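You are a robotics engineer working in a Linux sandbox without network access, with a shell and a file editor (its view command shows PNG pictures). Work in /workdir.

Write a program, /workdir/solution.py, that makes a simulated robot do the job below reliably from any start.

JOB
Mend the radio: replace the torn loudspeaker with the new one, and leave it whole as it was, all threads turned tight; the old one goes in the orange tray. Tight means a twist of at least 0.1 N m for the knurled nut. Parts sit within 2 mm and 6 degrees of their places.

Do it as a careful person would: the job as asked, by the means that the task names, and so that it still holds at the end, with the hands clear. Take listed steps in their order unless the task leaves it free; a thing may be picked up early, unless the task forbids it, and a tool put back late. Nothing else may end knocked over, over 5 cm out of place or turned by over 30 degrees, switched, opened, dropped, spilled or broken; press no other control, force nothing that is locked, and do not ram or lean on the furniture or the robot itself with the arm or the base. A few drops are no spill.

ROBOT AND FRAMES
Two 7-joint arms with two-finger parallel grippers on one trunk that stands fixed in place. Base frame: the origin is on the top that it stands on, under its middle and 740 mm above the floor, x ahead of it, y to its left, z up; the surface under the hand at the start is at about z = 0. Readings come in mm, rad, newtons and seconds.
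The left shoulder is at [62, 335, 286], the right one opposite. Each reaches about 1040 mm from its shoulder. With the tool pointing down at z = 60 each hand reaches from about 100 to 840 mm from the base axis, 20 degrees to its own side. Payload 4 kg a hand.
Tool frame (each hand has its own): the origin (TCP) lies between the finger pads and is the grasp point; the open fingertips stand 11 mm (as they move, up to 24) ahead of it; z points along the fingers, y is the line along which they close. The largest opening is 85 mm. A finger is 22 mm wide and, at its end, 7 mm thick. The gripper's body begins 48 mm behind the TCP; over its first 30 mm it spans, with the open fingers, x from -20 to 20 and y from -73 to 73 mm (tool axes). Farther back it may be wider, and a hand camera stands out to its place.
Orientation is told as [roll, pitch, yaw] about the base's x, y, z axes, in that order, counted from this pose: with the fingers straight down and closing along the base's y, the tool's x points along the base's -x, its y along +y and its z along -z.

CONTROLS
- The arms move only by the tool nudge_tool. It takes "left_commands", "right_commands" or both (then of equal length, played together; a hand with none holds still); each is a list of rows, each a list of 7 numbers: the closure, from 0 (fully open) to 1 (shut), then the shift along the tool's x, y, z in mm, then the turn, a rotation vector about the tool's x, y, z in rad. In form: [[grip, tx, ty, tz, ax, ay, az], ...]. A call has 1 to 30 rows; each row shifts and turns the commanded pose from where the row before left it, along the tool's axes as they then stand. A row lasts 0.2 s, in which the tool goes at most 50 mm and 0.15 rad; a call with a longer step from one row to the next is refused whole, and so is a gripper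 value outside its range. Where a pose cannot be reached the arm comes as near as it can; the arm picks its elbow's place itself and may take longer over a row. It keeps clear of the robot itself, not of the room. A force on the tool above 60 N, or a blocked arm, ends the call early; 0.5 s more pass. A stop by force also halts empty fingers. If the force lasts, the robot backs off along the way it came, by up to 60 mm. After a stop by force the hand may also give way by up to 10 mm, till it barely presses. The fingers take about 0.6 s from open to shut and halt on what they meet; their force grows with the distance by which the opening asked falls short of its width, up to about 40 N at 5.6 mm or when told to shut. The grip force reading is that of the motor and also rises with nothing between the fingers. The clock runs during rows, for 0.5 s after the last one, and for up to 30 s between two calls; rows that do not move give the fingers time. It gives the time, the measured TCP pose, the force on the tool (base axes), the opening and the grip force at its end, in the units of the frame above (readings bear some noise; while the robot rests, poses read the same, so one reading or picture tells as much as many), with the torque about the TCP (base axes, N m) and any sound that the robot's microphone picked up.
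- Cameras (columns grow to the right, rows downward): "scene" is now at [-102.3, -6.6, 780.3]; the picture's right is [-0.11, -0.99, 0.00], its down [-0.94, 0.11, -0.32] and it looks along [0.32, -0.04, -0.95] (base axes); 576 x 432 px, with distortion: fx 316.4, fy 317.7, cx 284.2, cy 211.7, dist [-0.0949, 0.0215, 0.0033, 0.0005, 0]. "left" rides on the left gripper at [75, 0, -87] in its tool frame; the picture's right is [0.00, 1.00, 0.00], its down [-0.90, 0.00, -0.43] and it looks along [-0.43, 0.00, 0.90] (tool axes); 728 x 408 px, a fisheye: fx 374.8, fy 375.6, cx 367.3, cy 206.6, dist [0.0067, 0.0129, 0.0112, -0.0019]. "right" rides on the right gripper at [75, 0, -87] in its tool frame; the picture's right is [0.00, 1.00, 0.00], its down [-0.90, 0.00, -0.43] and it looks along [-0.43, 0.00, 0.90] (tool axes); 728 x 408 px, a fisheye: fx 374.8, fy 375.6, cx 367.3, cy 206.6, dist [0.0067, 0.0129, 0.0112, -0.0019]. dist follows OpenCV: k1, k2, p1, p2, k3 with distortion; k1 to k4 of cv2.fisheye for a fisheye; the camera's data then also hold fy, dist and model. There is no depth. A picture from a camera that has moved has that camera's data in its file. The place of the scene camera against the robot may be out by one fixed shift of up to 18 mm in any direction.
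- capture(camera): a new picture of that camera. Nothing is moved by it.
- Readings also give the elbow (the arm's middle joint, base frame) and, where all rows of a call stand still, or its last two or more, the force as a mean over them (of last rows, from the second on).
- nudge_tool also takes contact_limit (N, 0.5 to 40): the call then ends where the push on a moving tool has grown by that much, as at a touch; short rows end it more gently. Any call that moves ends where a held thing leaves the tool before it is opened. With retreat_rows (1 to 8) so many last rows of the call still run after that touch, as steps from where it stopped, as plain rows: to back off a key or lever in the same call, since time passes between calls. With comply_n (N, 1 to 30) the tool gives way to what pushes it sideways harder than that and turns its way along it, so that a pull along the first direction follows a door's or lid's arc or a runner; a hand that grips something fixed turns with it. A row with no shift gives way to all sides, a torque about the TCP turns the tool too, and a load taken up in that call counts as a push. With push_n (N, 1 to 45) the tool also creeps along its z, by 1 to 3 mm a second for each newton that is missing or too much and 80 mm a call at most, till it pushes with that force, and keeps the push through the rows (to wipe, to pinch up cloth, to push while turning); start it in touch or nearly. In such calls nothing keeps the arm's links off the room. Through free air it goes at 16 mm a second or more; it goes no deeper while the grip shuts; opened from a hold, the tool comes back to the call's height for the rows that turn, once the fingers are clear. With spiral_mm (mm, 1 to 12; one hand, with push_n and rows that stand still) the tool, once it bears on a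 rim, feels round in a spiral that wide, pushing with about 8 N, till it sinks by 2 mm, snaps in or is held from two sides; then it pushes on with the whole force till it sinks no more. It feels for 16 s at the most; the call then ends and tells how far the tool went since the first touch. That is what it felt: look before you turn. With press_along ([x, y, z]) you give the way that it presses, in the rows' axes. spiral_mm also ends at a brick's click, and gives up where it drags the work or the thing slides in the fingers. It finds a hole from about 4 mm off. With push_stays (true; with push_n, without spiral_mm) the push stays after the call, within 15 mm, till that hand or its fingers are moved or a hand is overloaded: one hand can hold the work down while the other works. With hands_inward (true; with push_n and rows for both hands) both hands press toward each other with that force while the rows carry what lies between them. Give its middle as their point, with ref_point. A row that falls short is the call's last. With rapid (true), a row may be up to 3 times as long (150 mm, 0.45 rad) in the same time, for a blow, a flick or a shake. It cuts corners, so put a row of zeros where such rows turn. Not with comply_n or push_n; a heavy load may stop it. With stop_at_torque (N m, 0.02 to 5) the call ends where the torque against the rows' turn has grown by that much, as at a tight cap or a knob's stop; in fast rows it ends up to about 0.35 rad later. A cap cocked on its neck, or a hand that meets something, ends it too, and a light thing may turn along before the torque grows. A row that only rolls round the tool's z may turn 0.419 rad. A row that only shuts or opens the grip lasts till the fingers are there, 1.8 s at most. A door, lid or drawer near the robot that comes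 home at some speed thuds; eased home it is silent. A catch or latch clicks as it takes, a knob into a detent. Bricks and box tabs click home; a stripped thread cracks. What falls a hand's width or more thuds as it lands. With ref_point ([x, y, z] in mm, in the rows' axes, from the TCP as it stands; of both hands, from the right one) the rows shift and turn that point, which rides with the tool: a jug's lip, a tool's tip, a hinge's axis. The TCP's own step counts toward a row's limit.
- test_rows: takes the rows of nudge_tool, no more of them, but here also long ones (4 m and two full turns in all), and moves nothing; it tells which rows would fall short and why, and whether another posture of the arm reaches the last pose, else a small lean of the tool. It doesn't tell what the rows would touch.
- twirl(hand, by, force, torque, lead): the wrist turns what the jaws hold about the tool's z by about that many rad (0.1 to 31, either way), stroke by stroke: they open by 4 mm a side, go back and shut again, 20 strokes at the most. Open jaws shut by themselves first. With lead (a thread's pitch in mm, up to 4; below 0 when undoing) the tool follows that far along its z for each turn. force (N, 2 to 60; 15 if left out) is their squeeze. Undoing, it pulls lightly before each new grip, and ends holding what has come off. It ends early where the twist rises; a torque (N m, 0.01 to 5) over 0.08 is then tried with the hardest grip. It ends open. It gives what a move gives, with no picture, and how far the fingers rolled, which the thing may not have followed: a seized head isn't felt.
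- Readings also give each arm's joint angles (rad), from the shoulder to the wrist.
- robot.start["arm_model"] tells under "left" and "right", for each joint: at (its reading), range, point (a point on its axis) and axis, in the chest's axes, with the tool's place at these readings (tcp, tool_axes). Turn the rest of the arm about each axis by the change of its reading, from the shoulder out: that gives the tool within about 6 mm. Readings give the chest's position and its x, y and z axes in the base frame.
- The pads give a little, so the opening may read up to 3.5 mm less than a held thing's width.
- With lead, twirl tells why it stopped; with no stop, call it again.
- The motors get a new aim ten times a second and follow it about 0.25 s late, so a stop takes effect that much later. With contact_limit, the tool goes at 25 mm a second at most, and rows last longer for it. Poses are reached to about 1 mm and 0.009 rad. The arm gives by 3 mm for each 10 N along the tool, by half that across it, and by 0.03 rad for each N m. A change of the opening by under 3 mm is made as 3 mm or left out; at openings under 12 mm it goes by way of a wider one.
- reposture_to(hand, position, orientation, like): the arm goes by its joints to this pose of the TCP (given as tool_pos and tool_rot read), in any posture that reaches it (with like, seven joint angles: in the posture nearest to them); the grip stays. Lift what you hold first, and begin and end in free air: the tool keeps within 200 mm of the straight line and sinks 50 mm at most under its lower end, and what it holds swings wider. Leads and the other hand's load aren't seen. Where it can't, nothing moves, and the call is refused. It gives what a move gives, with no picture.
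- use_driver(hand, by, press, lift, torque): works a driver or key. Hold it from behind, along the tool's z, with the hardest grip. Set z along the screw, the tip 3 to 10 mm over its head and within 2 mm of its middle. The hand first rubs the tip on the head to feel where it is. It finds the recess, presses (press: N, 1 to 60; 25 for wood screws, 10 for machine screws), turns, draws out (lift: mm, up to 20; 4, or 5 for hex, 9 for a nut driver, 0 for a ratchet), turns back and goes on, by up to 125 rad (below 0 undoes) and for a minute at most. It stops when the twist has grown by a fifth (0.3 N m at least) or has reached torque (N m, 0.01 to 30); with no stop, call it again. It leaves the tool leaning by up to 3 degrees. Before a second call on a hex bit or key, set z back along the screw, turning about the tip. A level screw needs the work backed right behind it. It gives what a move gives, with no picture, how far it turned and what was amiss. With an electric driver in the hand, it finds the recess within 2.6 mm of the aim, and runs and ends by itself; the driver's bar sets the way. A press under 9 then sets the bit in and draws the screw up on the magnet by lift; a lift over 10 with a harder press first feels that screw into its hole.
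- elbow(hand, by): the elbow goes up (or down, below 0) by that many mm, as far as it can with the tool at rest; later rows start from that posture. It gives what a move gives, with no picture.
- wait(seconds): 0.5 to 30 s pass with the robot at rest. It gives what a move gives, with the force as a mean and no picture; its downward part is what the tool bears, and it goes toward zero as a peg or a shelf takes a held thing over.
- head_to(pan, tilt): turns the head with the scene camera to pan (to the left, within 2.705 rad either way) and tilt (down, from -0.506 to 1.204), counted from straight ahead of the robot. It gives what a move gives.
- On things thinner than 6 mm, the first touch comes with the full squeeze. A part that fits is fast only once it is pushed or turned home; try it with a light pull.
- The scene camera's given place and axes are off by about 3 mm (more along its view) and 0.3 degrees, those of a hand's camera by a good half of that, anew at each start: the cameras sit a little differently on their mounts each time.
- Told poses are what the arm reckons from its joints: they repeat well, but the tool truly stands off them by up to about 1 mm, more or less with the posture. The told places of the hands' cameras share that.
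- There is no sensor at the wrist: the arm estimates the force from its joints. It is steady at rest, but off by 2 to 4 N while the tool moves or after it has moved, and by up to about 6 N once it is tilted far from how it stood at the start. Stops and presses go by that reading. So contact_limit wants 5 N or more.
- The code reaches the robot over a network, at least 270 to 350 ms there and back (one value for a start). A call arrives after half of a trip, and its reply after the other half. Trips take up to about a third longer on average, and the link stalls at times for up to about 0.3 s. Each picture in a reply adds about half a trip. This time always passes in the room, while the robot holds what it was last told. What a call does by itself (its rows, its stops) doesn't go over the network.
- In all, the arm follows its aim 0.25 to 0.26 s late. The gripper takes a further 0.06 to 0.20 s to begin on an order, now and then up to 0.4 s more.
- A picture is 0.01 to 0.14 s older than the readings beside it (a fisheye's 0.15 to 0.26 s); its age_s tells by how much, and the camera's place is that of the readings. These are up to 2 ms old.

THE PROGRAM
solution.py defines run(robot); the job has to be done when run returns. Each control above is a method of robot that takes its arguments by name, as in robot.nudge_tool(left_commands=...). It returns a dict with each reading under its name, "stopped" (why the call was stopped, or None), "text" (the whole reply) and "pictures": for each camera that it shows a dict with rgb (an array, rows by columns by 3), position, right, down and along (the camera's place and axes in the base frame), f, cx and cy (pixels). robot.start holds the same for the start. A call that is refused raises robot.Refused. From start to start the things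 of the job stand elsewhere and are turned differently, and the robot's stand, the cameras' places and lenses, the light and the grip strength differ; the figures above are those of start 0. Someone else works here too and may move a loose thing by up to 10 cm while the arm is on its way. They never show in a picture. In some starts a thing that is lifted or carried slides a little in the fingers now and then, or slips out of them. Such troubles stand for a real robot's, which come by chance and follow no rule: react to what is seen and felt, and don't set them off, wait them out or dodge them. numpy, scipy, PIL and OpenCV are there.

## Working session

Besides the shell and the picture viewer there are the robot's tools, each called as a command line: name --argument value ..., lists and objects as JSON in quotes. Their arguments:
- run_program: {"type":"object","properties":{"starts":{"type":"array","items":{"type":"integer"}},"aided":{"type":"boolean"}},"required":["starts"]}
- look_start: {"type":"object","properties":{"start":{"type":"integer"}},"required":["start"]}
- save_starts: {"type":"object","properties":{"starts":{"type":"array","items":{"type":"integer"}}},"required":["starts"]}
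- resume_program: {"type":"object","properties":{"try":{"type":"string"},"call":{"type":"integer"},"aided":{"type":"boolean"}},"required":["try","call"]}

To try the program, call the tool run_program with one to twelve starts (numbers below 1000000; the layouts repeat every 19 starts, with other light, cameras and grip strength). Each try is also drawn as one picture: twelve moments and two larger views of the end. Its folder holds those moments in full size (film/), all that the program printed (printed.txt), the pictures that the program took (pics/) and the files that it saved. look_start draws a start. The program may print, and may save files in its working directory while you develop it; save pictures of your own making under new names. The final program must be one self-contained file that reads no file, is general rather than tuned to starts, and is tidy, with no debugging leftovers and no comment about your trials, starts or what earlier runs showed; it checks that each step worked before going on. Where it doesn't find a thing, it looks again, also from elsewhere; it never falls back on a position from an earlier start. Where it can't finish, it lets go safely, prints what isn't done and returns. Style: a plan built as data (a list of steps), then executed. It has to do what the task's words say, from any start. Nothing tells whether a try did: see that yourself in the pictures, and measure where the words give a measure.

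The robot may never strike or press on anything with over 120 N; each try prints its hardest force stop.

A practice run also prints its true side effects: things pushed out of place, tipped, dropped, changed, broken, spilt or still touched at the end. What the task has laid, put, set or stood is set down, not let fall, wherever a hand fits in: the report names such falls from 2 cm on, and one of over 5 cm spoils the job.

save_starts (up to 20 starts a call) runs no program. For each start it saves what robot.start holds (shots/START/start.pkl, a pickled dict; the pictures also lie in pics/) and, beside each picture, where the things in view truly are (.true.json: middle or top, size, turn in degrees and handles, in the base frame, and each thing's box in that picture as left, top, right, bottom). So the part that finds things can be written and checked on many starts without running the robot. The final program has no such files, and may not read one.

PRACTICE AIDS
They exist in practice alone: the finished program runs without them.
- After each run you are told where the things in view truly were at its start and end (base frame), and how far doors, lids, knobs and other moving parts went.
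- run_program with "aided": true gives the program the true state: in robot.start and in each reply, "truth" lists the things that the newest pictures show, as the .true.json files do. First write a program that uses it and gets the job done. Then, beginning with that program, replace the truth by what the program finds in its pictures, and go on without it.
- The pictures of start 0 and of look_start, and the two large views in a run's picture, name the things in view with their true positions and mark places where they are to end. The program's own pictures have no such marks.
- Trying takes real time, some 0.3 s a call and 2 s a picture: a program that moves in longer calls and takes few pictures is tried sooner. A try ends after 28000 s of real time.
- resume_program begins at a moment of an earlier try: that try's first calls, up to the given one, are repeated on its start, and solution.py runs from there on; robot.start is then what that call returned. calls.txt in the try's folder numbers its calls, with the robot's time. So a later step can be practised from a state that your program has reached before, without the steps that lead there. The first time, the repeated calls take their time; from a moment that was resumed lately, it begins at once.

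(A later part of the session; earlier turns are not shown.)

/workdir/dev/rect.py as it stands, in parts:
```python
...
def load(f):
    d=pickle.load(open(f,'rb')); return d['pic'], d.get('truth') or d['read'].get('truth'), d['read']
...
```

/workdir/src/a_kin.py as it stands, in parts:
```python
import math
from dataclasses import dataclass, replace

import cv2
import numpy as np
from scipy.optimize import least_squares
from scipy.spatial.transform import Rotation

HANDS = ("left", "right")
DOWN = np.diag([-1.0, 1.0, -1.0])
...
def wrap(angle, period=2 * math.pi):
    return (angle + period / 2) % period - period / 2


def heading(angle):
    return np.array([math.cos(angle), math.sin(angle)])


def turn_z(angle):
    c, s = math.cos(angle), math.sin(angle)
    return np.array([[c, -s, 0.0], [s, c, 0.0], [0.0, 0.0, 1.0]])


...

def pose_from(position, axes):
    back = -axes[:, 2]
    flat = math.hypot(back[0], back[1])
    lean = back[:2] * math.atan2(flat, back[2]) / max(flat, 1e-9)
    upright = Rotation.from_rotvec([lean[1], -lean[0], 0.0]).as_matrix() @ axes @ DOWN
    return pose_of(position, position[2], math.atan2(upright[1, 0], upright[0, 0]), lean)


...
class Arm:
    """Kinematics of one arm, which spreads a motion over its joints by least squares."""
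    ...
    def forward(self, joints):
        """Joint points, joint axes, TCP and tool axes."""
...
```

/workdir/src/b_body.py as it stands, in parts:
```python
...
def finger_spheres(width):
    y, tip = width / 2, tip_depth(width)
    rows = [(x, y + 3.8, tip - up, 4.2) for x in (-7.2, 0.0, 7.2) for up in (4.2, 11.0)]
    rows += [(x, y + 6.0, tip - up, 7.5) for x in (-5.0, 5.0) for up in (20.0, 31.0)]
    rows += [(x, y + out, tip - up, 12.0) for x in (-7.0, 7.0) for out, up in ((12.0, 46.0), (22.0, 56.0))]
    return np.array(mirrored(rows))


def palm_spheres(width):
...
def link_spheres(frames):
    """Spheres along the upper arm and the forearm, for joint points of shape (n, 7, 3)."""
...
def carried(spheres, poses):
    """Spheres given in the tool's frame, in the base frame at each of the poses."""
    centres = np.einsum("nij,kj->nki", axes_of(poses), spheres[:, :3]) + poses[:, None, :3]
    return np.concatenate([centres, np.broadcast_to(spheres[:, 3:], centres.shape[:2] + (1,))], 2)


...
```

View /tmp/m1.png

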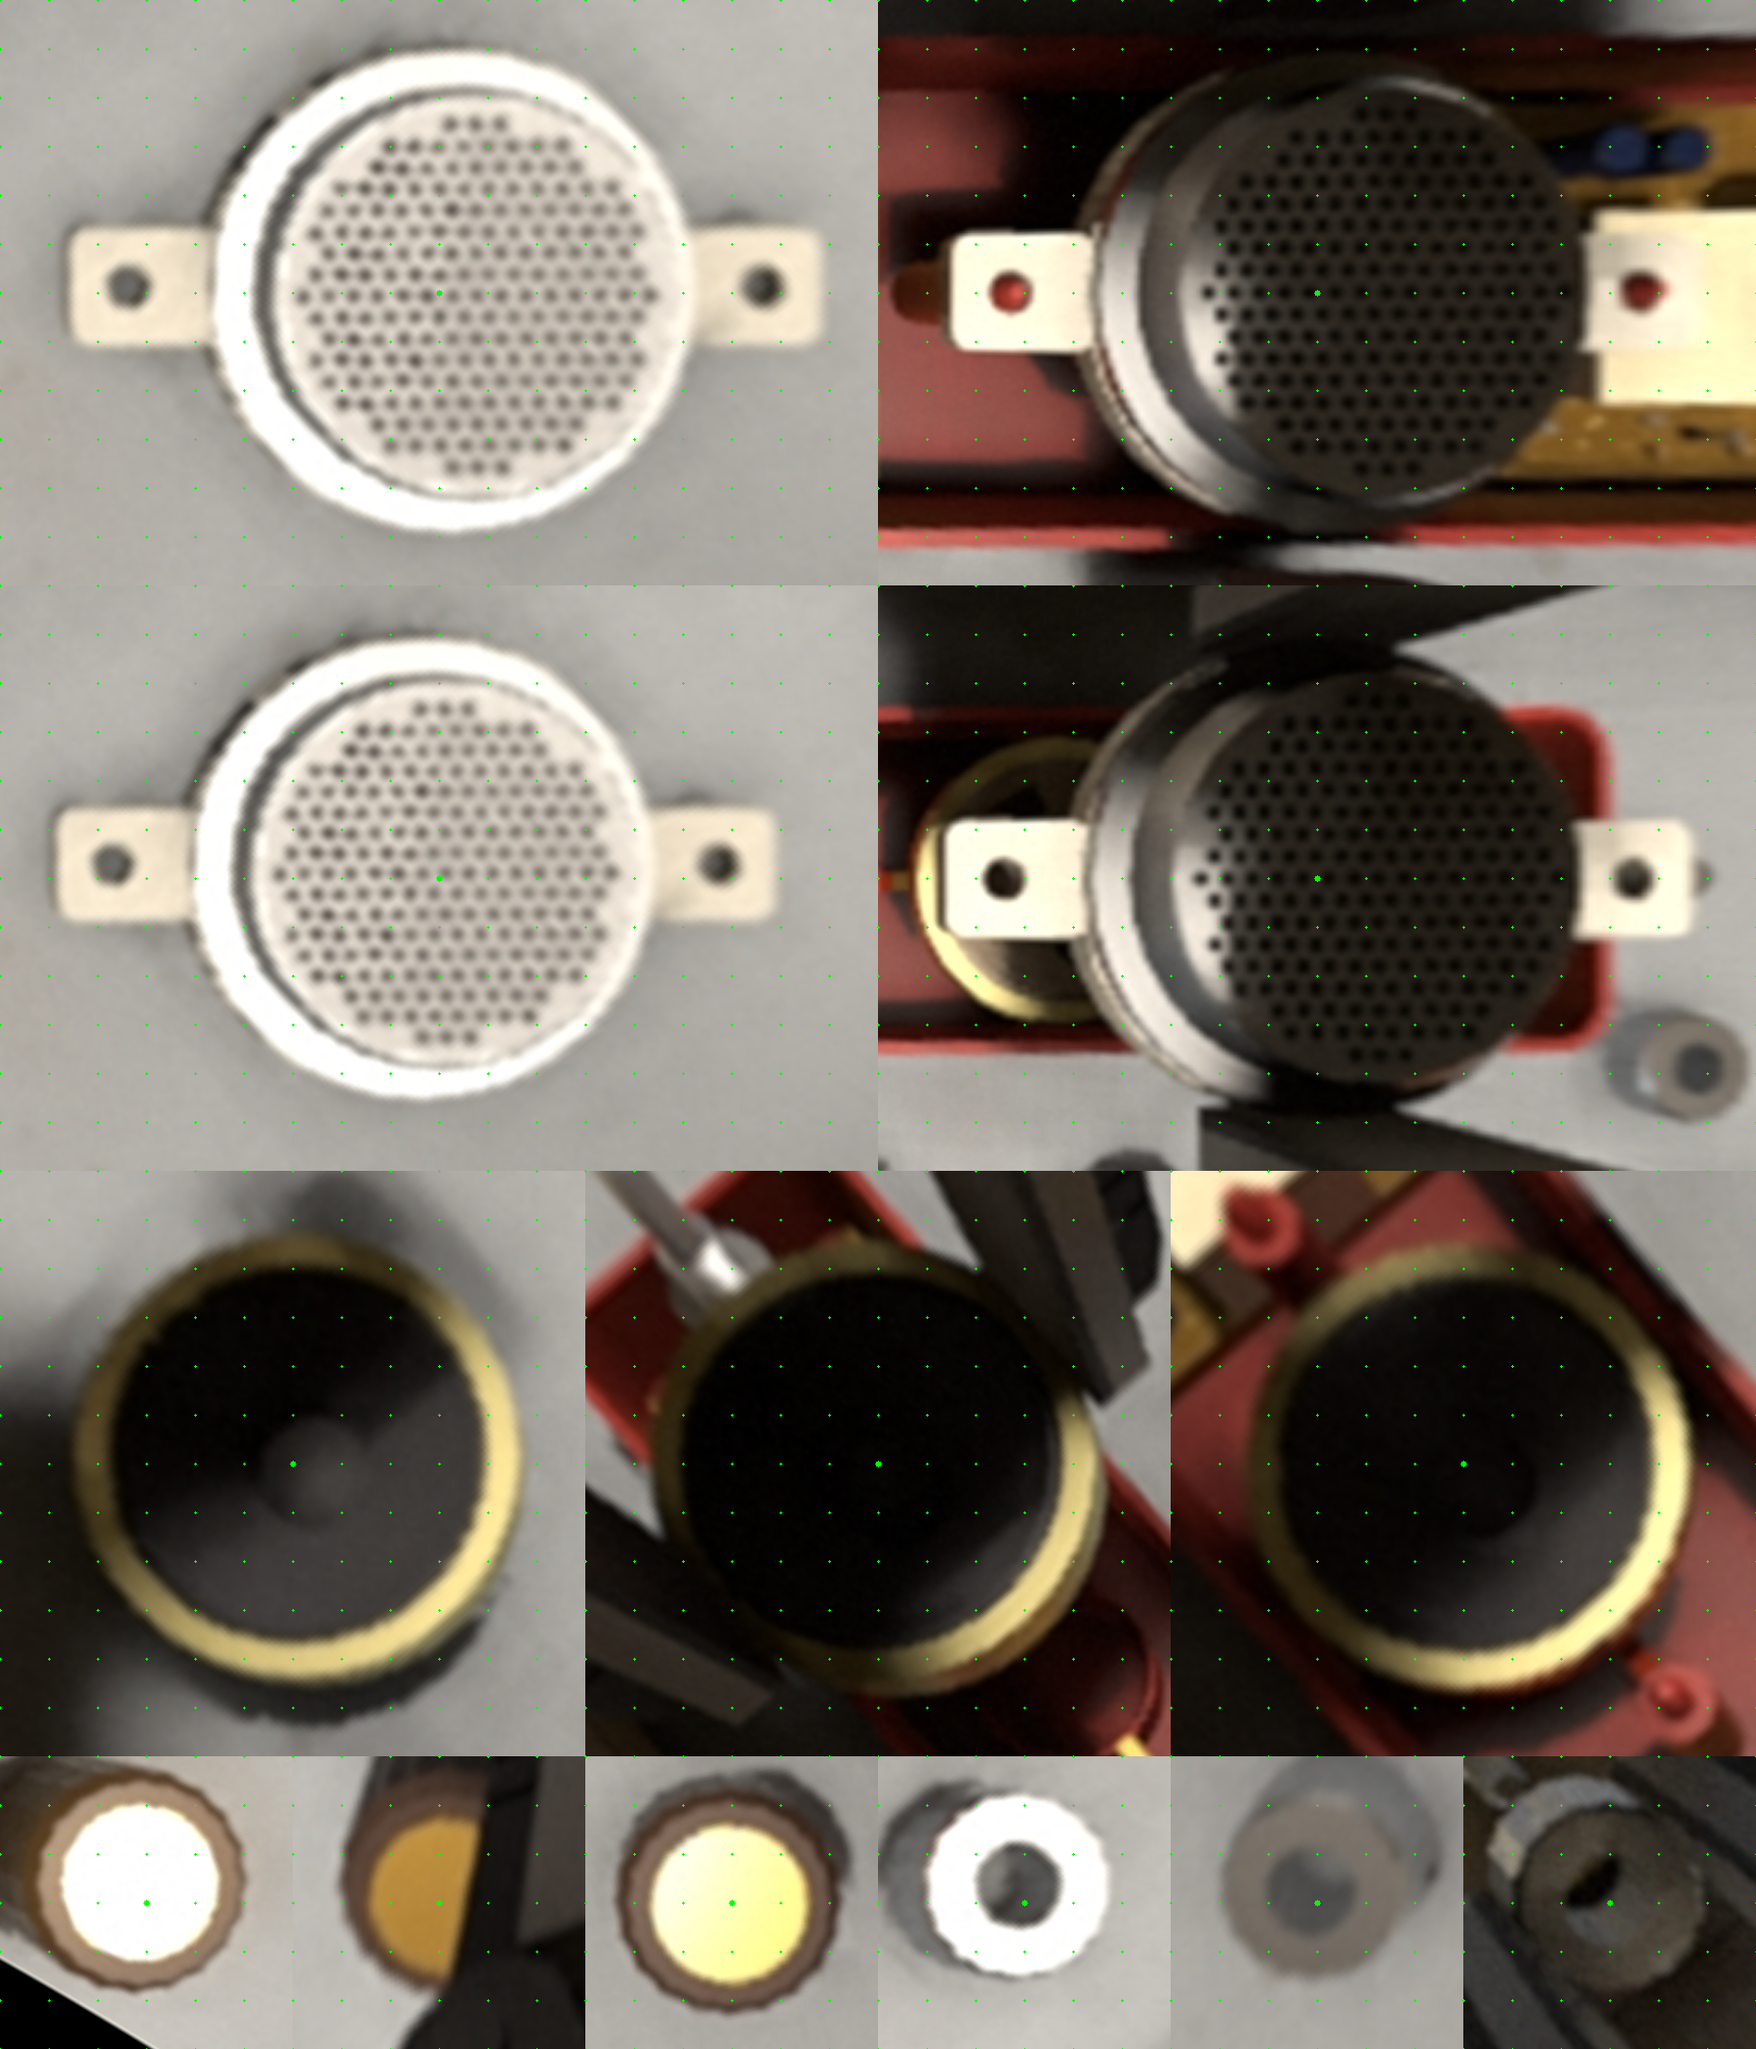

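```bash
cd /workdir; cat > src/c_shapes.py <<'E'


# ---------------------------------------------------------------- what the things look like
# An outline is rows of [x, y, z, nx, ny, contrast, foot]: points on a thing's edges with their
# outward normals. The contrast is 1 where the inside is brighter, -1 where it is darker and 0 where
# it may be either. A foot edge shows only on the side that faces the camera.

def edge(a, b, normal, contrast=0, foot=False, step=5.0):
    count = max(2, round(math.dist(a, b) / step))
    share = (np.arange(count)[:, None] + 0.5) / count
    points = np.array(a, float) * (1 - share) + np.array(b, float) * share
    return np.c_[points, np.tile([*normal, contrast, foot], (count, 1))]


def circle(radius, z, contrast=0, foot=False, x=0.0, count=32):
    angles = np.arange(count) * 2 * math.pi / count
    normals = np.c_[np.cos(angles), np.sin(angles)]
    return np.c_[normals * radius + (x, 0), np.full(count, z), normals, np.tile([contrast, foot], (count, 1))]


def rectangle(length, width, z, contrast=0, foot=False, x=0.0, corner=1.0, step=5.0):
    a, b = length / 2, width / 2
    return np.vstack(
        [edge((x - a + corner, s * b, z), (x + a - corner, s * b, z), (0, s), contrast, foot, step) for s in (-1, 1)]
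        + [edge((x + s * a, corner - b, z), (x + s * a, b - corner, z), (s, 0), contrast, foot, step / 2)
           for s in (-1, 1)])


def raised(outline, z, x=0.0):
    return outline + (x, 0, z, 0, 0, 0, 0)


def placed(outline, xy, yaw, base):
    turn = turn_z(yaw)
    return np.c_[outline[:, :3] @ turn.T + (xy[0], xy[1], base), outline[:, 3:5] @ turn[:2, :2].T, outline[:, 5:]]


def ear(side):
    return np.vstack([edge((side * 28, s * 6, 4), (side * 37.5, s * 6, 4), (0, s), step=1.6) for s in (-1, 1)]
                     + [edge((side * 39, -4.5, 4), (side * 39, 4.5, 4), (side, 0), step=1.2),
                        circle(2.1, 4, -1, x=side * 33, count=12)])


@dataclass(frozen=True, eq=False)
class Shape:
    length: float
    width: float          # what the fingers close on
    height: float
    outline: np.ndarray
    period: float         # the turn after which it looks the same; 0 if it is round
    seat: float = 0.0     # height of its underside in the radio
    bite: float = 0.0     # height of the fingertips above its underside in a grip


SHAFT = 70.0
SHAFT_TOP = 58.0
THREAD_TOP = 42.0
THREAD_PITCH = 1.0
LEAFLET_WIDTH, LEAFLET_HEIGHT, LEAFLET_LEAN, LEAFLET_DEPTH = 420.0, 265.0, 135.0, 195.0

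KNOB = Shape(24, 24, 16, np.vstack([circle(8.1, 16, 1), circle(11, 16, count=24)]), 0, 48, 2.5)
NUT = Shape(20.6, 19, 8, np.vstack([circle(9.3, 8), circle(4.4, 8, count=16), circle(9.5, 0, foot=True, count=16)]),
            0, 36, 1.8)
PANEL = Shape(190, 58, 14, np.vstack([rectangle(190, 58, 14, corner=10), circle(21.2, 14, -1, count=24),
                                      rectangle(26.8, 46.2, 14, -1, x=40.9, step=4)]), 2 * math.pi, 22, 3.0)
RING = Shape(78, 50.4, 12, np.vstack([ear(-1), ear(1), circle(20.3, 12, count=16), circle(24.6, 4, count=16)]),
             math.pi, 27, -1.1)
SPEAKER = Shape(46, 46, 23, np.vstack([circle(19.3, 23, -1, count=48), circle(23, 23, count=24)]), 0, 4, 18.5)
TRAY = Shape(110, 90, 26, np.vstack([rectangle(110, 90, 26, corner=8), rectangle(110, 90, 0, foot=True, corner=8)]),
             math.pi)
CASE = Shape(190, 58, 22, np.vstack([rectangle(190, 58, 22, corner=10),
                                     rectangle(190, 58, 0, foot=True, corner=10, step=8)]), 2 * math.pi, 0, 9.0)
CASE_INSIDE = np.vstack([rectangle(186, 54, 22, -1, corner=10, step=8)]
                        + [circle(8.6, 33, x=s * SHAFT, count=16) for s in (-1, 1)])
LEAFLET = Shape(LEAFLET_WIDTH, LEAFLET_DEPTH, LEAFLET_HEIGHT, np.vstack(
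    [edge((-205, 0, 0), (205, 0, 0), (0, -1), step=12),
     edge((-205, LEAFLET_LEAN, LEAFLET_HEIGHT), (205, LEAFLET_LEAN, LEAFLET_HEIGHT), (0, 1), step=24)]
    + [edge((s * 210, LEAFLET_LEAN * k - 5, LEAFLET_HEIGHT * k), (s * 210, LEAFLET_LEAN * k + 5, LEAFLET_HEIGHT * k),
            (s, 0)) for s in (-1, 1) for k in np.linspace(0.05, 0.95, 8)]), 2 * math.pi)
E
cat > src/d_vision.py <<'E'


# ---------------------------------------------------------------- seeing

@dataclass
class Sighting:
    xy: np.ndarray
    yaw: float
    base: float
    score: float     # share of the edges in view that the picture bears out
    seen: float      # share of the edges that are in view


class View:
    """A picture with its camera, and the part of it that is not hidden."""

    def __init__(self, picture, shift):
        self.picture = picture
        self.rgb = picture["rgb"].astype(np.float32)
        self.origin = np.array(picture["position"], float) + shift
        self.axes = np.array([picture["right"], picture["down"], picture["along"]], float).T
        self.clear = np.zeros(self.rgb.shape[:2], np.uint8)
        self.clear[3:-3, 3:-3] = 1

    def project(self, points):
        p, k = self.picture, self.picture["dist"]
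        x, y, z = np.moveaxis((points - self.origin) @ self.axes, -1, 0)
        if p["model"] == "fisheye":
            r = np.hypot(x, y) + 1e-9
            t = np.minimum(np.arctan2(r, z), 1.6)
            s = t * (1 + k[0] * t ** 2 + k[1] * t ** 4 + k[2] * t ** 6 + k[3] * t ** 8) / r
            u, v = x * s, y * s
        else:
            z = np.maximum(z, np.hypot(x, y) / 1.8 + 1e-9)
            a, b = x / z, y / z
            r2 = a * a + b * b
            s = 1 + k[0] * r2 + k[1] * r2 ** 2 + k[4] * r2 ** 3
            u = a * s + 2 * k[2] * a * b + k[3] * (r2 + 2 * a * a)
            v = b * s + k[2] * (r2 + 2 * b * b) + 2 * k[3] * a * b
        return np.stack([p["cx"] + p["f"] * u, p["cy"] + p["fy"] * v], -1).astype(np.float32)

    def sample(self, image, points, how=cv2.INTER_LINEAR):
        """The image's values at a table of points."""
        return cv2.remap(image, self.project(points), None, how)

    def grain(self, point):
        """The size of a pixel at that point, in mm."""
        return np.linalg.norm(point - self.origin) / self.picture["f"]

    def hiding(self, spheres=(), hulls=()):
        """A copy of the view that is blind behind these spheres and convex bodies."""
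        view = copy.copy(self)
        view.clear = self.clear.copy()
        shapes = [np.concatenate([np.linspace(a, b, 6) for a, b in itertools.combinations(h, 2)]) for h in hulls]
        for *centre, radius in spheres:
            ray = centre - self.origin
            distance = np.linalg.norm(ray)
            if distance > radius + 12 and ray @ self.axes[:, 2] > 0:
                u = np.cross(ray, self.axes[:, 0] + self.axes[:, 1] / 3)
                u /= np.linalg.norm(u)
                rim = RIM @ [u, np.cross(ray / distance, u)]
                shapes.append(centre + rim * radius / math.sqrt(1 - (radius / distance) ** 2))
        for points in shapes:
            ahead = points[(points - self.origin) @ self.axes[:, 2] > 0]
            if len(ahead) > 2:
                cv2.fillConvexPoly(view.clear, cv2.convexHull(self.project(ahead).round().astype(np.int32)), 0)
        return view

    def visible(self, outline):
        """Which of the edges face the camera, and which of these are in view."""
        facing = (outline[:, 6] == 0) | (np.sum((self.origin - outline[:, :3])[:, :2] * outline[:, 3:5], 1) > 15)
        return facing, facing & (self.sample(self.clear, outline[None, :, :3], cv2.INTER_NEAREST)[0] > 0)

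    def edge_fields(self, image, centre, z, cell, half):
        """How edges lie in the picture as seen from above at height z: two signed and two unsigned fields."""
        steps = np.arange(-half, half + 1) * cell
        grid = np.stack([*np.meshgrid(centre[0] + steps, centre[1] + steps, indexing="ij"),
                         np.full((len(steps),) * 2, z)], -1)
        flat = self.sample(image, grid)
        clear = cv2.erode(self.sample(self.clear, grid, cv2.INTER_NEAREST), np.ones((3, 3), np.uint8))
        gx, gy = (cv2.Sobel(flat, -1, *order, scale=1 / 8) * clear[..., None] for order in ((0, 1), (1, 0)))
        xx, yy, xy = (gx * gx).mean(2), (gy * gy).mean(2), (gx * gy).mean(2)
        power = xx + yy + 0.035 ** 2
        size = np.sqrt(power)
        return [gx.mean(2) / size, gy.mean(2) / size, (xx - yy) / power, 2 * xy / power, clear.astype(np.float32)]

    def search(self, outline, centre, base, reach, yaws, count=4):
        """The best matches of the outline within reach of the centre, as (xy, yaw)."""
        radius = np.hypot(outline[:, 0], outline[:, 1]).max()
        grain = self.grain(np.array([*centre, base]))
        cell = max(1.2 * grain, radius / 70, reach / 130)
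        span = math.ceil(reach / cell)
        half = span + math.ceil(radius / cell) + 1
        image = np.log(cv2.GaussianBlur(self.rgb, (0, 0), 0.6 * cell / grain) + 14)
        fields = {z: self.edge_fields(image, centre, base + z, cell, half) for z in np.unique(outline[:, 2])}
        best = np.full((2 * span + 1,) * 2, -1.0, np.float32)
        best_yaw = np.zeros_like(best)
        for yaw in yaws:
            rows = placed(outline, (0, 0), yaw, 0)
            rows = rows[self.visible(rows + (*centre, base, 0, 0, 0, 0))[0]]
            total, seen = np.zeros_like(best), np.zeros_like(best)
            for x, y, z, nx, ny, contrast, _ in rows.tolist():
                i, j = half - span + round(x / cell), half - span + round(y / cell)
                gx, gy, along, across, clear = (f[i:i + len(best), j:j + len(best)] for f in fields[z])
                if contrast:
                    total -= contrast * nx * gx + contrast * ny * gy
                else:
                    total += (nx * nx - ny * ny) * along + 2 * nx * ny * across
                seen += clear
            total /= np.maximum(seen, 0.6 * len(rows))
            best_yaw[total > best] = yaw
            best = np.maximum(best, total)
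        matches = []
        for _ in range(count):
            i, j = np.unravel_index(best.argmax(), best.shape)
            if best[i, j] < 0.12:
                break
            matches.append((centre + (np.array([i, j]) - span) * cell, float(best_yaw[i, j])))
            cv2.circle(best, (int(j), int(i)), max(3, round(radius / 4 / cell)), -1.0, -1)
        return matches

    def edge_offsets(self, rows, grain, window):
        """For each edge, how far along its normal the picture shows it, and how clearly (0 to 1)."""
        step = grain / 2
        t = np.arange(-round(window / step) - 4, round(window / step) + 5) * step
        normal = np.c_[rows[:, 3:5], np.zeros(len(rows))]
        line = rows[:, None, :3] + normal[:, None] * t[None, :, None]
        aside = np.cross(normal, (0, 0, grain))[:, None]
        left, middle, right = (gaussian_filter1d(self.sample(self.rgb, line + s * aside, cv2.INTER_CUBIC), 1.1, 1)
                               for s in (-1, 0, 1))
        profile = (left + middle + right) / 3
        slope = 2 * np.gradient(profile, axis=1)
        strength = np.where(rows[:, 5:6] == 0, np.sqrt((slope ** 2).mean(2)), -rows[:, 5:6] * slope.mean(2))
        before, here, after = strength[:, 3:-5], strength[:, 4:-4], strength[:, 5:-3]
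        peaks = np.where((here >= before) & (here > after), np.maximum(here, 0), 0)
        pick = np.arange(len(rows)), (np.sqrt(peaks) * np.exp(-(t[4:-4] / window) ** 2)).argmax(1)
        bend = np.minimum(before[pick] - 2 * here[pick] + after[pick], -1e-6)
        offset = t[4:-4][pick[1]] + step * np.clip((before[pick] - after[pick]) / (2 * bend), -0.5, 0.5)
        sideways = np.sqrt((((right - left) / 2) ** 2).mean(2))[:, 4:-4][pick]
        noise = 1.5 + 0.02 * profile.mean(2)[:, 4:-4][pick]
        return offset, peaks[pick] ** 2 / (peaks[pick] ** 2 + 2 * sideways ** 2 + noise ** 2)

    def fit(self, outline, xy, yaw, base, turns=True, rises=False):
        """Pull the outline onto the picture's edges."""
        state = np.array([*xy, yaw, base], float)
        grain = self.grain(np.array([*xy, base + outline[:, 2].max()]))
        stiffness = np.diag([0.02, 0.02, 0.02 if turns else 1e12, 0.02 if rises else 1e12])
        for pixels in (5, 4, 3, 2.5, 2.5):
            rows = placed(outline, state[:2], state[2], state[3])
            facing, seen = self.visible(rows)
            if seen.sum() < 8:
                return Sighting(state[:2], state[2], state[3], 0.0, 0.0)
            rows = rows[seen]
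            offset, clarity = self.edge_offsets(rows, grain, pixels * grain)
            lever, ray = rows[:, :2] - state[:2], rows[:, :3] - self.origin
            effect = np.c_[rows[:, 3:5], lever[:, 0] * rows[:, 4] - lever[:, 1] * rows[:, 3],
                           np.sum(ray[:, :2] * rows[:, 3:5], 1) / -ray[:, 2]]
            change = np.zeros(4)
            for scale in (pixels / 2, pixels / 4, 0.6, 0.6):
                weight = clarity / (1 + ((offset - effect @ change) / (scale * grain)) ** 2)
                change = np.linalg.solve(effect.T * weight @ effect + stiffness, effect.T * weight @ offset)
            state += change
        agrees = np.exp(-((offset - effect @ change) / (0.25 + grain)) ** 2)
        return Sighting(state[:2], state[2], state[3], float(np.mean(clarity * agrees)), seen.sum() / facing.sum())

    def sightings(self, outline, centre, base, reach, yaws, turns, count=4):
        """Fitted matches of the outline, the most convincing first."""
        fits = [self.fit(outline, xy, yaw, base, turns)
                for xy, yaw in self.search(outline, np.asarray(centre, float), base, reach, yaws, count)]
        return sorted(fits, key=lambda s: -s.score * min(1.0, s.seen / 0.6))


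RIM = np.array([heading(a) for a in np.arange(14) * 2 * math.pi / 14])
E
python - <<'E'
import re
s=open('/workdir/src/a_kin.py').read()
s=s.replace("import math\nfrom dataclasses import dataclass, replace\n","import copy\nimport itertools\nimport math\nfrom dataclasses import dataclass\n").replace("from scipy.optimize import least_squares\n","from scipy.ndimage import gaussian_filter1d\n")
open('/workdir/src/a_kin.py','w').write(s)
E
cat > dev/lib.py <<'E'
import glob,sys,pickle,os
import numpy as np
np.set_printoptions(precision=2, suppress=True, linewidth=170)
SRC=''.join(open(f).read() for f in sorted(glob.glob('/workdir/src/*.py')))
open('/tmp/sol_all.py','w').write(SRC)
exec(compile(SRC,'/tmp/sol_all.py','exec'))
E
cat > dev/v1.py <<'E'
from lib import *
import time,json
def T(tr,name): return [t for t in tr if t['name']==name and 'centre' in t]
def meas(r,h): return pose_from(np.array(r[h+'_tool_pos']),Rotation.from_euler('xyz',r[h+'_tool_rot']).as_matrix()@DOWN)
def robot_spheres(r):
    arms={h:Arm(r['arm_model'][h],np.array(r['chest position'])) for h in HANDS}
    out=[MAST[:-1]]
    for h in HANDS:
        w=r[h+'_grip_width']; out.append(carried(np.vstack([finger_spheres(w),palm_spheres(w)]),meas(r,h)[None])[0])
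        out.append(link_spheres(arms[h].forward(np.array(r[h+'_joint angles']))[0][None])[0])
        out.append(rod((*arms[h].shoulder[:2],20),arms[h].shoulder,48))
    out+= [rod((0,0,10),(0,0,40),52),rod((-60,0,90),(60,0,90),34)]
    return np.vstack(out)
RADIO=np.vstack([raised(PANEL.outline,22)]+[raised(circle(11,16,count=12),48,s*70) for s in (-1,1)])
for s in range(19):
    r=pickle.load(open(f'/workdir/shots/{s}/start.pkl','rb')); tr=json.load(open(glob.glob(f'/workdir/shots/{s}/pics/*scene.true.json')[0]))['things']
    v=View(r['pictures']['scene'],np.zeros(3)).hiding(robot_spheres(r)); t0=time.process_time(); line=f'{s:2d} '
    lf=v.sightings(LEAFLET.outline,(80,0),0,330,np.radians(np.r_[-114:-65:3,66:115:3]),True)
    L=lf[0]; t=T(tr,'leaflet'); 
    c=L.xy+heading(L.yaw+math.pi/2)*96.5
    line+=f'leaf {L.xy.round()} {math.degrees(L.yaw):.0f} {L.score:.2f}/{lf[1].score:.2f} seen {L.seen:.2f} '+(f'err {(c-t[0]["centre"][:2]).round()} {math.degrees(L.yaw)-t[0]["yaw"]:.0f}' if t else '')
    hull=placed(np.array([[x,y,z,0,0,0,0] for x in (-210,210) for y,z in ((0,0),(135,265))],float),L.xy,L.yaw,0)[:,:3]
    v=v.hiding(hulls=[hull])
    for name,o,yaws,turns in (('radio case',RADIO,np.radians(np.arange(0,360,4)),True),('orange tray',TRAY.outline,np.radians(np.arange(0,180,6)),True),('new loudspeaker',SPEAKER.outline,[0],False)):
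        ss=v.sightings(o,(130,0),0,340,yaws,turns); t=T(tr,name); a=ss[0]
        line+=f' | {name[:3]} {a.score:.2f}/{ss[1].score if len(ss)>1 else 0:.2f} '+(f'{(a.xy-t[0]["centre"][:2]).round()}'+(f' {wrap(math.degrees(a.yaw)-t[0]["yaw"],360 if name[0]=="r" else 180):.0f}' if turns else '') if t else str(a.xy.round()))
    print(line,f'{time.process_time()-t0:.1f}s')
E
cd dev; python v1.py
```

```text
 0 leaf [-119.  324.] 90 0.71/0.62 seen 0.53 err [-566.  295.] 177 | rad 0.78/0.47 [-2. -4.] 0 | ora 0.91/0.59 [-4. -6.] 1 | new 0.73/0.59 [-3. -1.] 1.7s
 1 leaf [ -55. -283.] 90 0.74/0.60 seen 0.55 err [-515. -295.] 170 | rad 0.74/0.39 [8. 1.] 1 | ora 0.88/0.55 [ 7. -1.] 0 | new 0.72/0.56 [7. 5.] 1.8s
 2 leaf [-108. -207.] -90 0.62/0.73 seen 0.67 err [-362. -241.] 4 | rad 0.77/0.52 [7. 1.] 1 | ora 0.83/0.00 [  84. -189.] | new 0.76/0.62 [6. 7.] 1.2s
 3 leaf [-65. 325.] 90 0.67/0.64 seen 0.67 err [-533.  275.] 179 | rad 0.82/0.43 [-1.  2.] 0 | ora 0.86/0.65 [-2.  2.] -0 | new 0.75/0.75 [-0.  5.] 1.6s
 4 leaf [302. -95.] -88 0.66/0.65 seen 1.00 err [5. 3.] 0 | rad 0.82/0.49 [2. 3.] 0 | ora 0.74/0.58 [2. 5.] 0 | new 0.75/0.75 [4. 4.] 1.2s
 5 leaf [285. -51.] -86 0.65/0.63 seen 0.96 err [8. 1.] 0 | rad 0.86/0.44 [ 2. -2.] 0 | ora 0.80/0.63 [ 4. -2.] -1 | new 0.75/0.55 [ 2. -2.] 1.9s
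 6 leaf [260.  -6.] -91 0.68/0.59 seen 0.93 err [-5.  3.] 1 | rad 0.84/0.48 [-8.  3.] 1 | ora 0.82/0.84 [-8.  4.] 0 | new 0.68/0.65 [93. 24.] 1.2s
 7 leaf [216. 270.] 90 0.58/0.56 seen 0.72  | rad 0.76/0.48 [ 6. -2.] -1 | ora 0.95/0.92 [  1. 166.] | new 0.79/0.56 [ 1. -7.] 1.5s
 8 leaf [ -56. -206.] -90 0.63/0.62 seen 0.61 err [-323. -169.] 0 | rad 0.85/0.53 [6. 3.] -0 | ora 0.63/0.57 [104.   8.] 90 | new 0.76/0.62 [6. 6.] 1.4s
 9 leaf [ 315. -280.] 90 0.55/0.52 seen 0.72  | rad 0.77/0.47 [3. 5.] -1 | ora 0.73/0.66 [0. 4.] 1 | new 0.76/0.53 [0. 5.] 1.5s
10 leaf [287.  51.] -98 0.66/0.61 seen 0.92 err [ 8. -1.] 1 | rad 0.78/0.50 [3. 2.] 1 | ora 0.80/0.83 [3. 1.] 0 | new 0.76/0.75 [4. 6.] 1.4s
11 leaf [289.  38.] -85 0.71/0.62 seen 0.93 err [ 8. -2.] -0 | rad 0.80/0.51 [ 4. -2.] 0 | ora 0.81/0.56 [ 3. -1.] -0 | new 0.76/0.76 [5. 1.] 1.5s
12 leaf [-61. 230.] -90 0.64/0.61 seen 0.70 err [-360.  262.] -8 | rad 0.76/0.50 [4. 3.] 1 | ora 0.93/0.74 [3. 0.] 0 | new 0.65/0.49 [130. -65.] 1.2s
13 leaf [305. -37.] -86 0.69/0.60 seen 1.00 err [8. 2.] 1 | rad 0.84/0.46 [5. 2.] 0 | ora 0.78/0.70 [4. 3.] -0 | new 0.73/0.73 [5. 3.] 1.2s
14 leaf [291.  -8.] -96 0.64/0.62 seen 0.92 err [ 9. -2.] 1 | rad 0.82/0.46 [ 4. -1.] 1 | ora 0.84/0.56 [ 3. -2.] 1 | new 0.72/0.56 [ 3. -1.] 1.8s
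15 leaf [329.  -3.] -89 0.66/0.64 seen 0.90 err [20.  7.] 0 | rad 0.77/0.58 [11.  6.] 1 | ora 0.92/0.60 [13.  4.] 1 | new 0.75/0.75 [15.  7.] 1.4s
16 leaf [310.   2.] -90 0.54/0.50 seen 1.00  | rad 0.85/0.52 [1. 4.] 0 | ora 0.61/0.58 [ 86. 127.] | new 0.78/0.55 [-1.  2.] 1.8s
17 leaf [ -55. -207.] -90 0.63/0.82 seen 0.61 err [-363. -234.] -1 | rad 0.82/0.42 [8. 1.] 0 | ora 0.57/0.56 [ -1. 331.] | new 0.73/0.54 [6. 2.] 1.7s
18 leaf [268. -44.] -90 0.54/0.54 seen 0.80  | rad 0.79/0.65 [7. 2.] -0 | ora 0.84/0.75 [3. 2.] 0 | new 0.78/0.59 [ 3. -2.] 1.2s
```

save_starts --starts '[19,20,21,22,23,24,25,26,27,28,29,30,31,32,33,34,35,36,37]'

```text
shots/19: start.pkl, pics/000_scene.true.json, pics/000_right.true.json, pics/000_left.true.json
shots/20: start.pkl, pics/000_scene.true.json, pics/000_right.true.json, pics/000_left.true.json
shots/21: start.pkl, pics/000_scene.true.json, pics/000_right.true.json, pics/000_left.true.json
shots/22: start.pkl, pics/000_scene.true.json, pics/000_right.true.json, pics/000_left.true.json
shots/23: start.pkl, pics/000_scene.true.json, pics/000_right.true.json, pics/000_left.true.json
shots/24: start.pkl, pics/000_scene.true.json, pics/000_right.true.json, pics/000_left.true.json
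shots/25: start.pkl, pics/000_scene.true.json, pics/000_right.true.json, pics/000_left.true.json
shots/26: start.pkl, pics/000_scene.true.json, pics/000_right.true.json, pics/000_left.true.json
shots/27: start.pkl, pics/000_scene.true.json, pics/000_right.true.json, pics/000_left.true.json
shots/28: start.pkl, pics/000_scene.true.json, pics/000_right.true.json, pics/000_left.true.json
shots/29: start.pkl, pics/000_scene.true.json, pics/000_right.true.json, pics/000_left.true.json
shots/30: start.pkl, pics/000_scene.true.json, pics/000_right.true.json, pics/000_left.true.json
shots/31: start.pkl, pics/000_scene.true.json, pics/000_right.true.json, pics/000_left.true.json
shots/32: start.pkl, pics/000_scene.true.json, pics/000_right.true.json, pics/000_left.true.json
shots/33: start.pkl, pics/000_scene.true.json, pics/000_right.true.json, pics/000_left.true.json
shots/34: start.pkl, pics/000_scene.true.json, pics/000_right.true.json, pics/000_left.true.json
shots/35: start.pkl, pics/000_scene.true.json, pics/000_right.true.json, pics/000_left.true.json
shots/36: start.pkl, pics/000_scene.true.json, pics/000_right.true.json, pics/000_left.true.json
shots/37: start.pkl, pics/000_scene.true.json, pics/000_right.true.json, pics/000_left.true.json
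```

save_starts --starts '[38,39,40,41,42,43,44,45,46,47,48,49,50,51,52,53,54,55,56]'

```text
shots/38: start.pkl, pics/000_scene.true.json, pics/000_right.true.json, pics/000_left.true.json
shots/39: start.pkl, pics/000_scene.true.json, pics/000_right.true.json, pics/000_left.true.json
shots/40: start.pkl, pics/000_scene.true.json, pics/000_right.true.json, pics/000_left.true.json
shots/41: start.pkl, pics/000_scene.true.json, pics/000_right.true.json, pics/000_left.true.json
shots/42: start.pkl, pics/000_scene.true.json, pics/000_right.true.json, pics/000_left.true.json
shots/43: start.pkl, pics/000_scene.true.json, pics/000_right.true.json, pics/000_left.true.json
shots/44: start.pkl, pics/000_scene.true.json, pics/000_right.true.json, pics/000_left.true.json
shots/45: start.pkl, pics/000_scene.true.json, pics/000_right.true.json, pics/000_left.true.json
shots/46: start.pkl, pics/000_scene.true.json, pics/000_right.true.json, pics/000_left.true.json
shots/47: start.pkl, pics/000_scene.true.json, pics/000_right.true.json, pics/000_left.true.json
shots/48: start.pkl, pics/000_scene.true.json, pics/000_right.true.json, pics/000_left.true.json
shots/49: start.pkl, pics/000_scene.true.json, pics/000_right.true.json, pics/000_left.true.json
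shots/50: start.pkl, pics/000_scene.true.json, pics/000_right.true.json, pics/000_left.true.json
shots/51: start.pkl, pics/000_scene.true.json, pics/000_right.true.json, pics/000_left.true.json
shots/52: start.pkl, pics/000_scene.true.json, pics/000_right.true.json, pics/000_left.true.json
shots/53: start.pkl, pics/000_scene.true.json, pics/000_right.true.json, pics/000_left.true.json
shots/54: start.pkl, pics/000_scene.true.json, pics/000_right.true.json, pics/000_left.true.json
shots/55: start.pkl, pics/000_scene.true.json, pics/000_right.true.json, pics/000_left.true.json
shots/56: start.pkl, pics/000_scene.true.json, pics/000_right.true.json, pics/000_left.true.json
```

```bash
cd /workdir/dev; cat > truths.py <<'E'
import json,glob,numpy as np
def truths(s):
    out={}
    for k in (s,s%19,s%19+19,s%19+38):
        for f in glob.glob(f'/workdir/shots/{k}/pics/*.true.json'):
            for t in json.load(open(f))['things']:
                if 'centre' in t: out.setdefault(t['name'],t)
    return out
if __name__=='__main__':
    for l in range(19):
        for s in (l,l+19,l+38):
            o={}
            for f in glob.glob(f'/workdir/shots/{s}/pics/*.true.json'):
                for t in json.load(open(f))['things']:
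                    if 'centre' in t: o[t['name']]=t
            if l<6 or l in (7,9,16,18): print(s,[(n[:3],[int(v) for v in o[n]['centre'][:2]],int(o[n]['yaw'])) for n in ('radio case','new loudspeaker','orange tray','leaflet') if n in o])
E
python truths.py
```

```text
0 [('rad', [195, -25], -87), ('new', [163, 142], -171), ('ora', [80, -190], -90), ('lea', [351, 28], -87)]
19 [('rad', [195, -25], -87), ('new', [163, 142], -171), ('ora', [80, -190], -90), ('lea', [351, 28], -87)]
38 [('rad', [195, -25], -87), ('new', [163, 142], -171), ('lea', [351, 28], -87)]
1 [('rad', [103, 25], -85), ('new', [106, 203], -56), ('ora', [148, -211], 174), ('lea', [363, 12], -80)]
20 [('rad', [103, 25], -85), ('new', [106, 203], -56), ('lea', [363, 12], -80)]
39 [('rad', [103, 25], -85), ('new', [106, 203], -56), ('lea', [363, 12], -80)]
2 [('rad', [140, 35], -118), ('new', [6, 217], 106), ('lea', [350, 33], -94)]
21 [('rad', [140, 35], -118), ('new', [6, 217], 106), ('lea', [350, 33], -94)]
40 [('rad', [140, 35], -118), ('new', [6, 217], 106), ('ora', [80, -190], -90), ('lea', [350, 33], -94)]
3 [('rad', [157, 90], -75), ('new', [218, 275], -76), ('ora', [157, -94], -85), ('lea', [371, 50], -89)]
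22 [('rad', [157, 90], -75), ('new', [218, 275], -76), ('ora', [157, -94], -85), ('lea', [371, 50], -89)]
41 [('rad', [157, 90], -75), ('new', [218, 275], -76), ('ora', [157, -94], -85), ('lea', [371, 50], -89)]
4 [('rad', [160, 61], -130), ('new', [152, 230], 125), ('ora', [130, -190], -90), ('lea', [393, -94], -88)]
23 [('rad', [160, 61], -130), ('new', [152, 230], 125), ('lea', [393, -94], -88)]
42 [('rad', [160, 61], -130), ('new', [152, 230], 125), ('ora', [130, -190], -90), ('lea', [393, -94], -88)]
5 [('rad', [193, 72], -88), ('new', [45, 96], 38), ('ora', [181, -195], 73), ('lea', [374, -44], -86)]
24 [('rad', [193, 72], -88), ('new', [45, 96], 38), ('ora', [181, -195], 73), ('lea', [374, -44], -86)]
43 [('rad', [193, 72], -88), ('new', [45, 96], 38), ('ora', [181, -195], 73), ('lea', [374, -43], -86)]
7 [('rad', [107, -19], 81), ('new', [-2, -156], 120)]
26 [('rad', [107, -19], 81), ('new', [-2, -156], 120)]
45 [('rad', [107, -19], 81), ('new', [-2, -156], 120)]
9 [('rad', [233, 89], 96), ('new', [-1, 126], 167), ('ora', [120, 190], 90)]
28 [('rad', [233, 88], 96), ('new', [-1, 126], 167), ('ora', [120, 190], 90)]
47 [('rad', [233, 88], 96), ('new', [-1, 126], 167), ('ora', [120, 190], 90)]
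16 [('rad', [178, -55], 64), ('new', [28, -117], 51)]
35 [('rad', [178, -55], 64), ('new', [28, -117], 51)]
54 [('rad', [178, -55], 64), ('new', [28, -117], 51)]
18 [('rad', [147, 66], 68), ('new', [19, -107], -81), ('ora', [1, 148], 120)]
37 [('rad', [147, 66], 68), ('new', [19, -107], -81)]
56 [('rad', [147, 66], 68), ('new', [19, -107], -81)]
```

```bash
cd /workdir/dev; cat > common.py <<'E'
from lib import *
import time,json
from truths import truths
def T(tr,name): return [t for t in tr if t['name']==name and 'centre' in t]
def meas(r,h): return pose_from(np.array(r[h+'_tool_pos']),Rotation.from_euler('xyz',r[h+'_tool_rot']).as_matrix()@DOWN)
def robot_spheres(r,model=None):
    arms={h:Arm((model or r['arm_model'])[h],np.array(r['chest position'])) for h in HANDS}
    out=[MAST[:-1]]
    for h in HANDS:
        w=r[h+'_grip_width']; out.append(carried(np.vstack([finger_spheres(w),palm_spheres(w)]),meas(r,h)[None])[0])
        out.append(link_spheres(arms[h].forward(np.array(r[h+'_joint angles']))[0][None])[0])
        out.append(rod((*arms[h].shoulder[:2],20),arms[h].shoulder,48))
    out+= [rod((0,0,10),(0,0,40),52),rod((-60,0,90),(60,0,90),34)]
    return np.vstack(out)
def start(s): return pickle.load(open(f'/workdir/shots/{s}/start.pkl','rb'))
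E
cat > v2.py <<'E'
from common import *
ims=[]
for s in (0,7,9,16,18,15,28,54,37,26,10,8):
    r=start(s); v=View(r['pictures']['scene'],np.zeros(3)).hiding(robot_spheres(r))
    g=np.stack([*np.meshgrid(np.arange(-50,230,5.),np.arange(-280,280,5.),indexing='ij')],-1); g=np.dstack([g,0*g[...,0]])
    L=np.log(cv2.GaussianBlur(v.rgb,(0,0),0.8)+8); C=np.dstack([L[...,1],L[...,0]-L[...,1],L[...,1]-L[...,2]])
    c=v.sample(C,g)[v.sample(v.clear,g,cv2.INTER_NEAREST)>0]; ref=np.median(c,0); D=C-ref
    warm=D[...,1]+D[...,2]
    im=cv2.applyColorMap(np.clip((warm+0.1)/0.7*255,0,255).astype(np.uint8),cv2.COLORMAP_TURBO); im=(im*np.clip(np.exp(D[...,:1]),0,1)*(0.5+0.5*v.clear[...,None])).astype(np.uint8)
    cv2.putText(im,str(s),(5,20),0,0.7,(255,255,255),2); ims.append(im)
im=np.vstack([np.hstack(ims[i:i+3]) for i in range(0,12,3)])
bar=cv2.applyColorMap(np.tile(np.linspace(0,255,im.shape[1]).astype(np.uint8),(20,1)),cv2.COLORMAP_TURBO)
for k in range(7): cv2.putText(bar,f'{k/10-0.1:.1f}',(int(k/7*im.shape[1]),15),0,0.5,(255,255,255),1)
cv2.imwrite('/tmp/m1.png',np.vstack([im,bar]))
E
python v2.py
```

```text
(no output)
```

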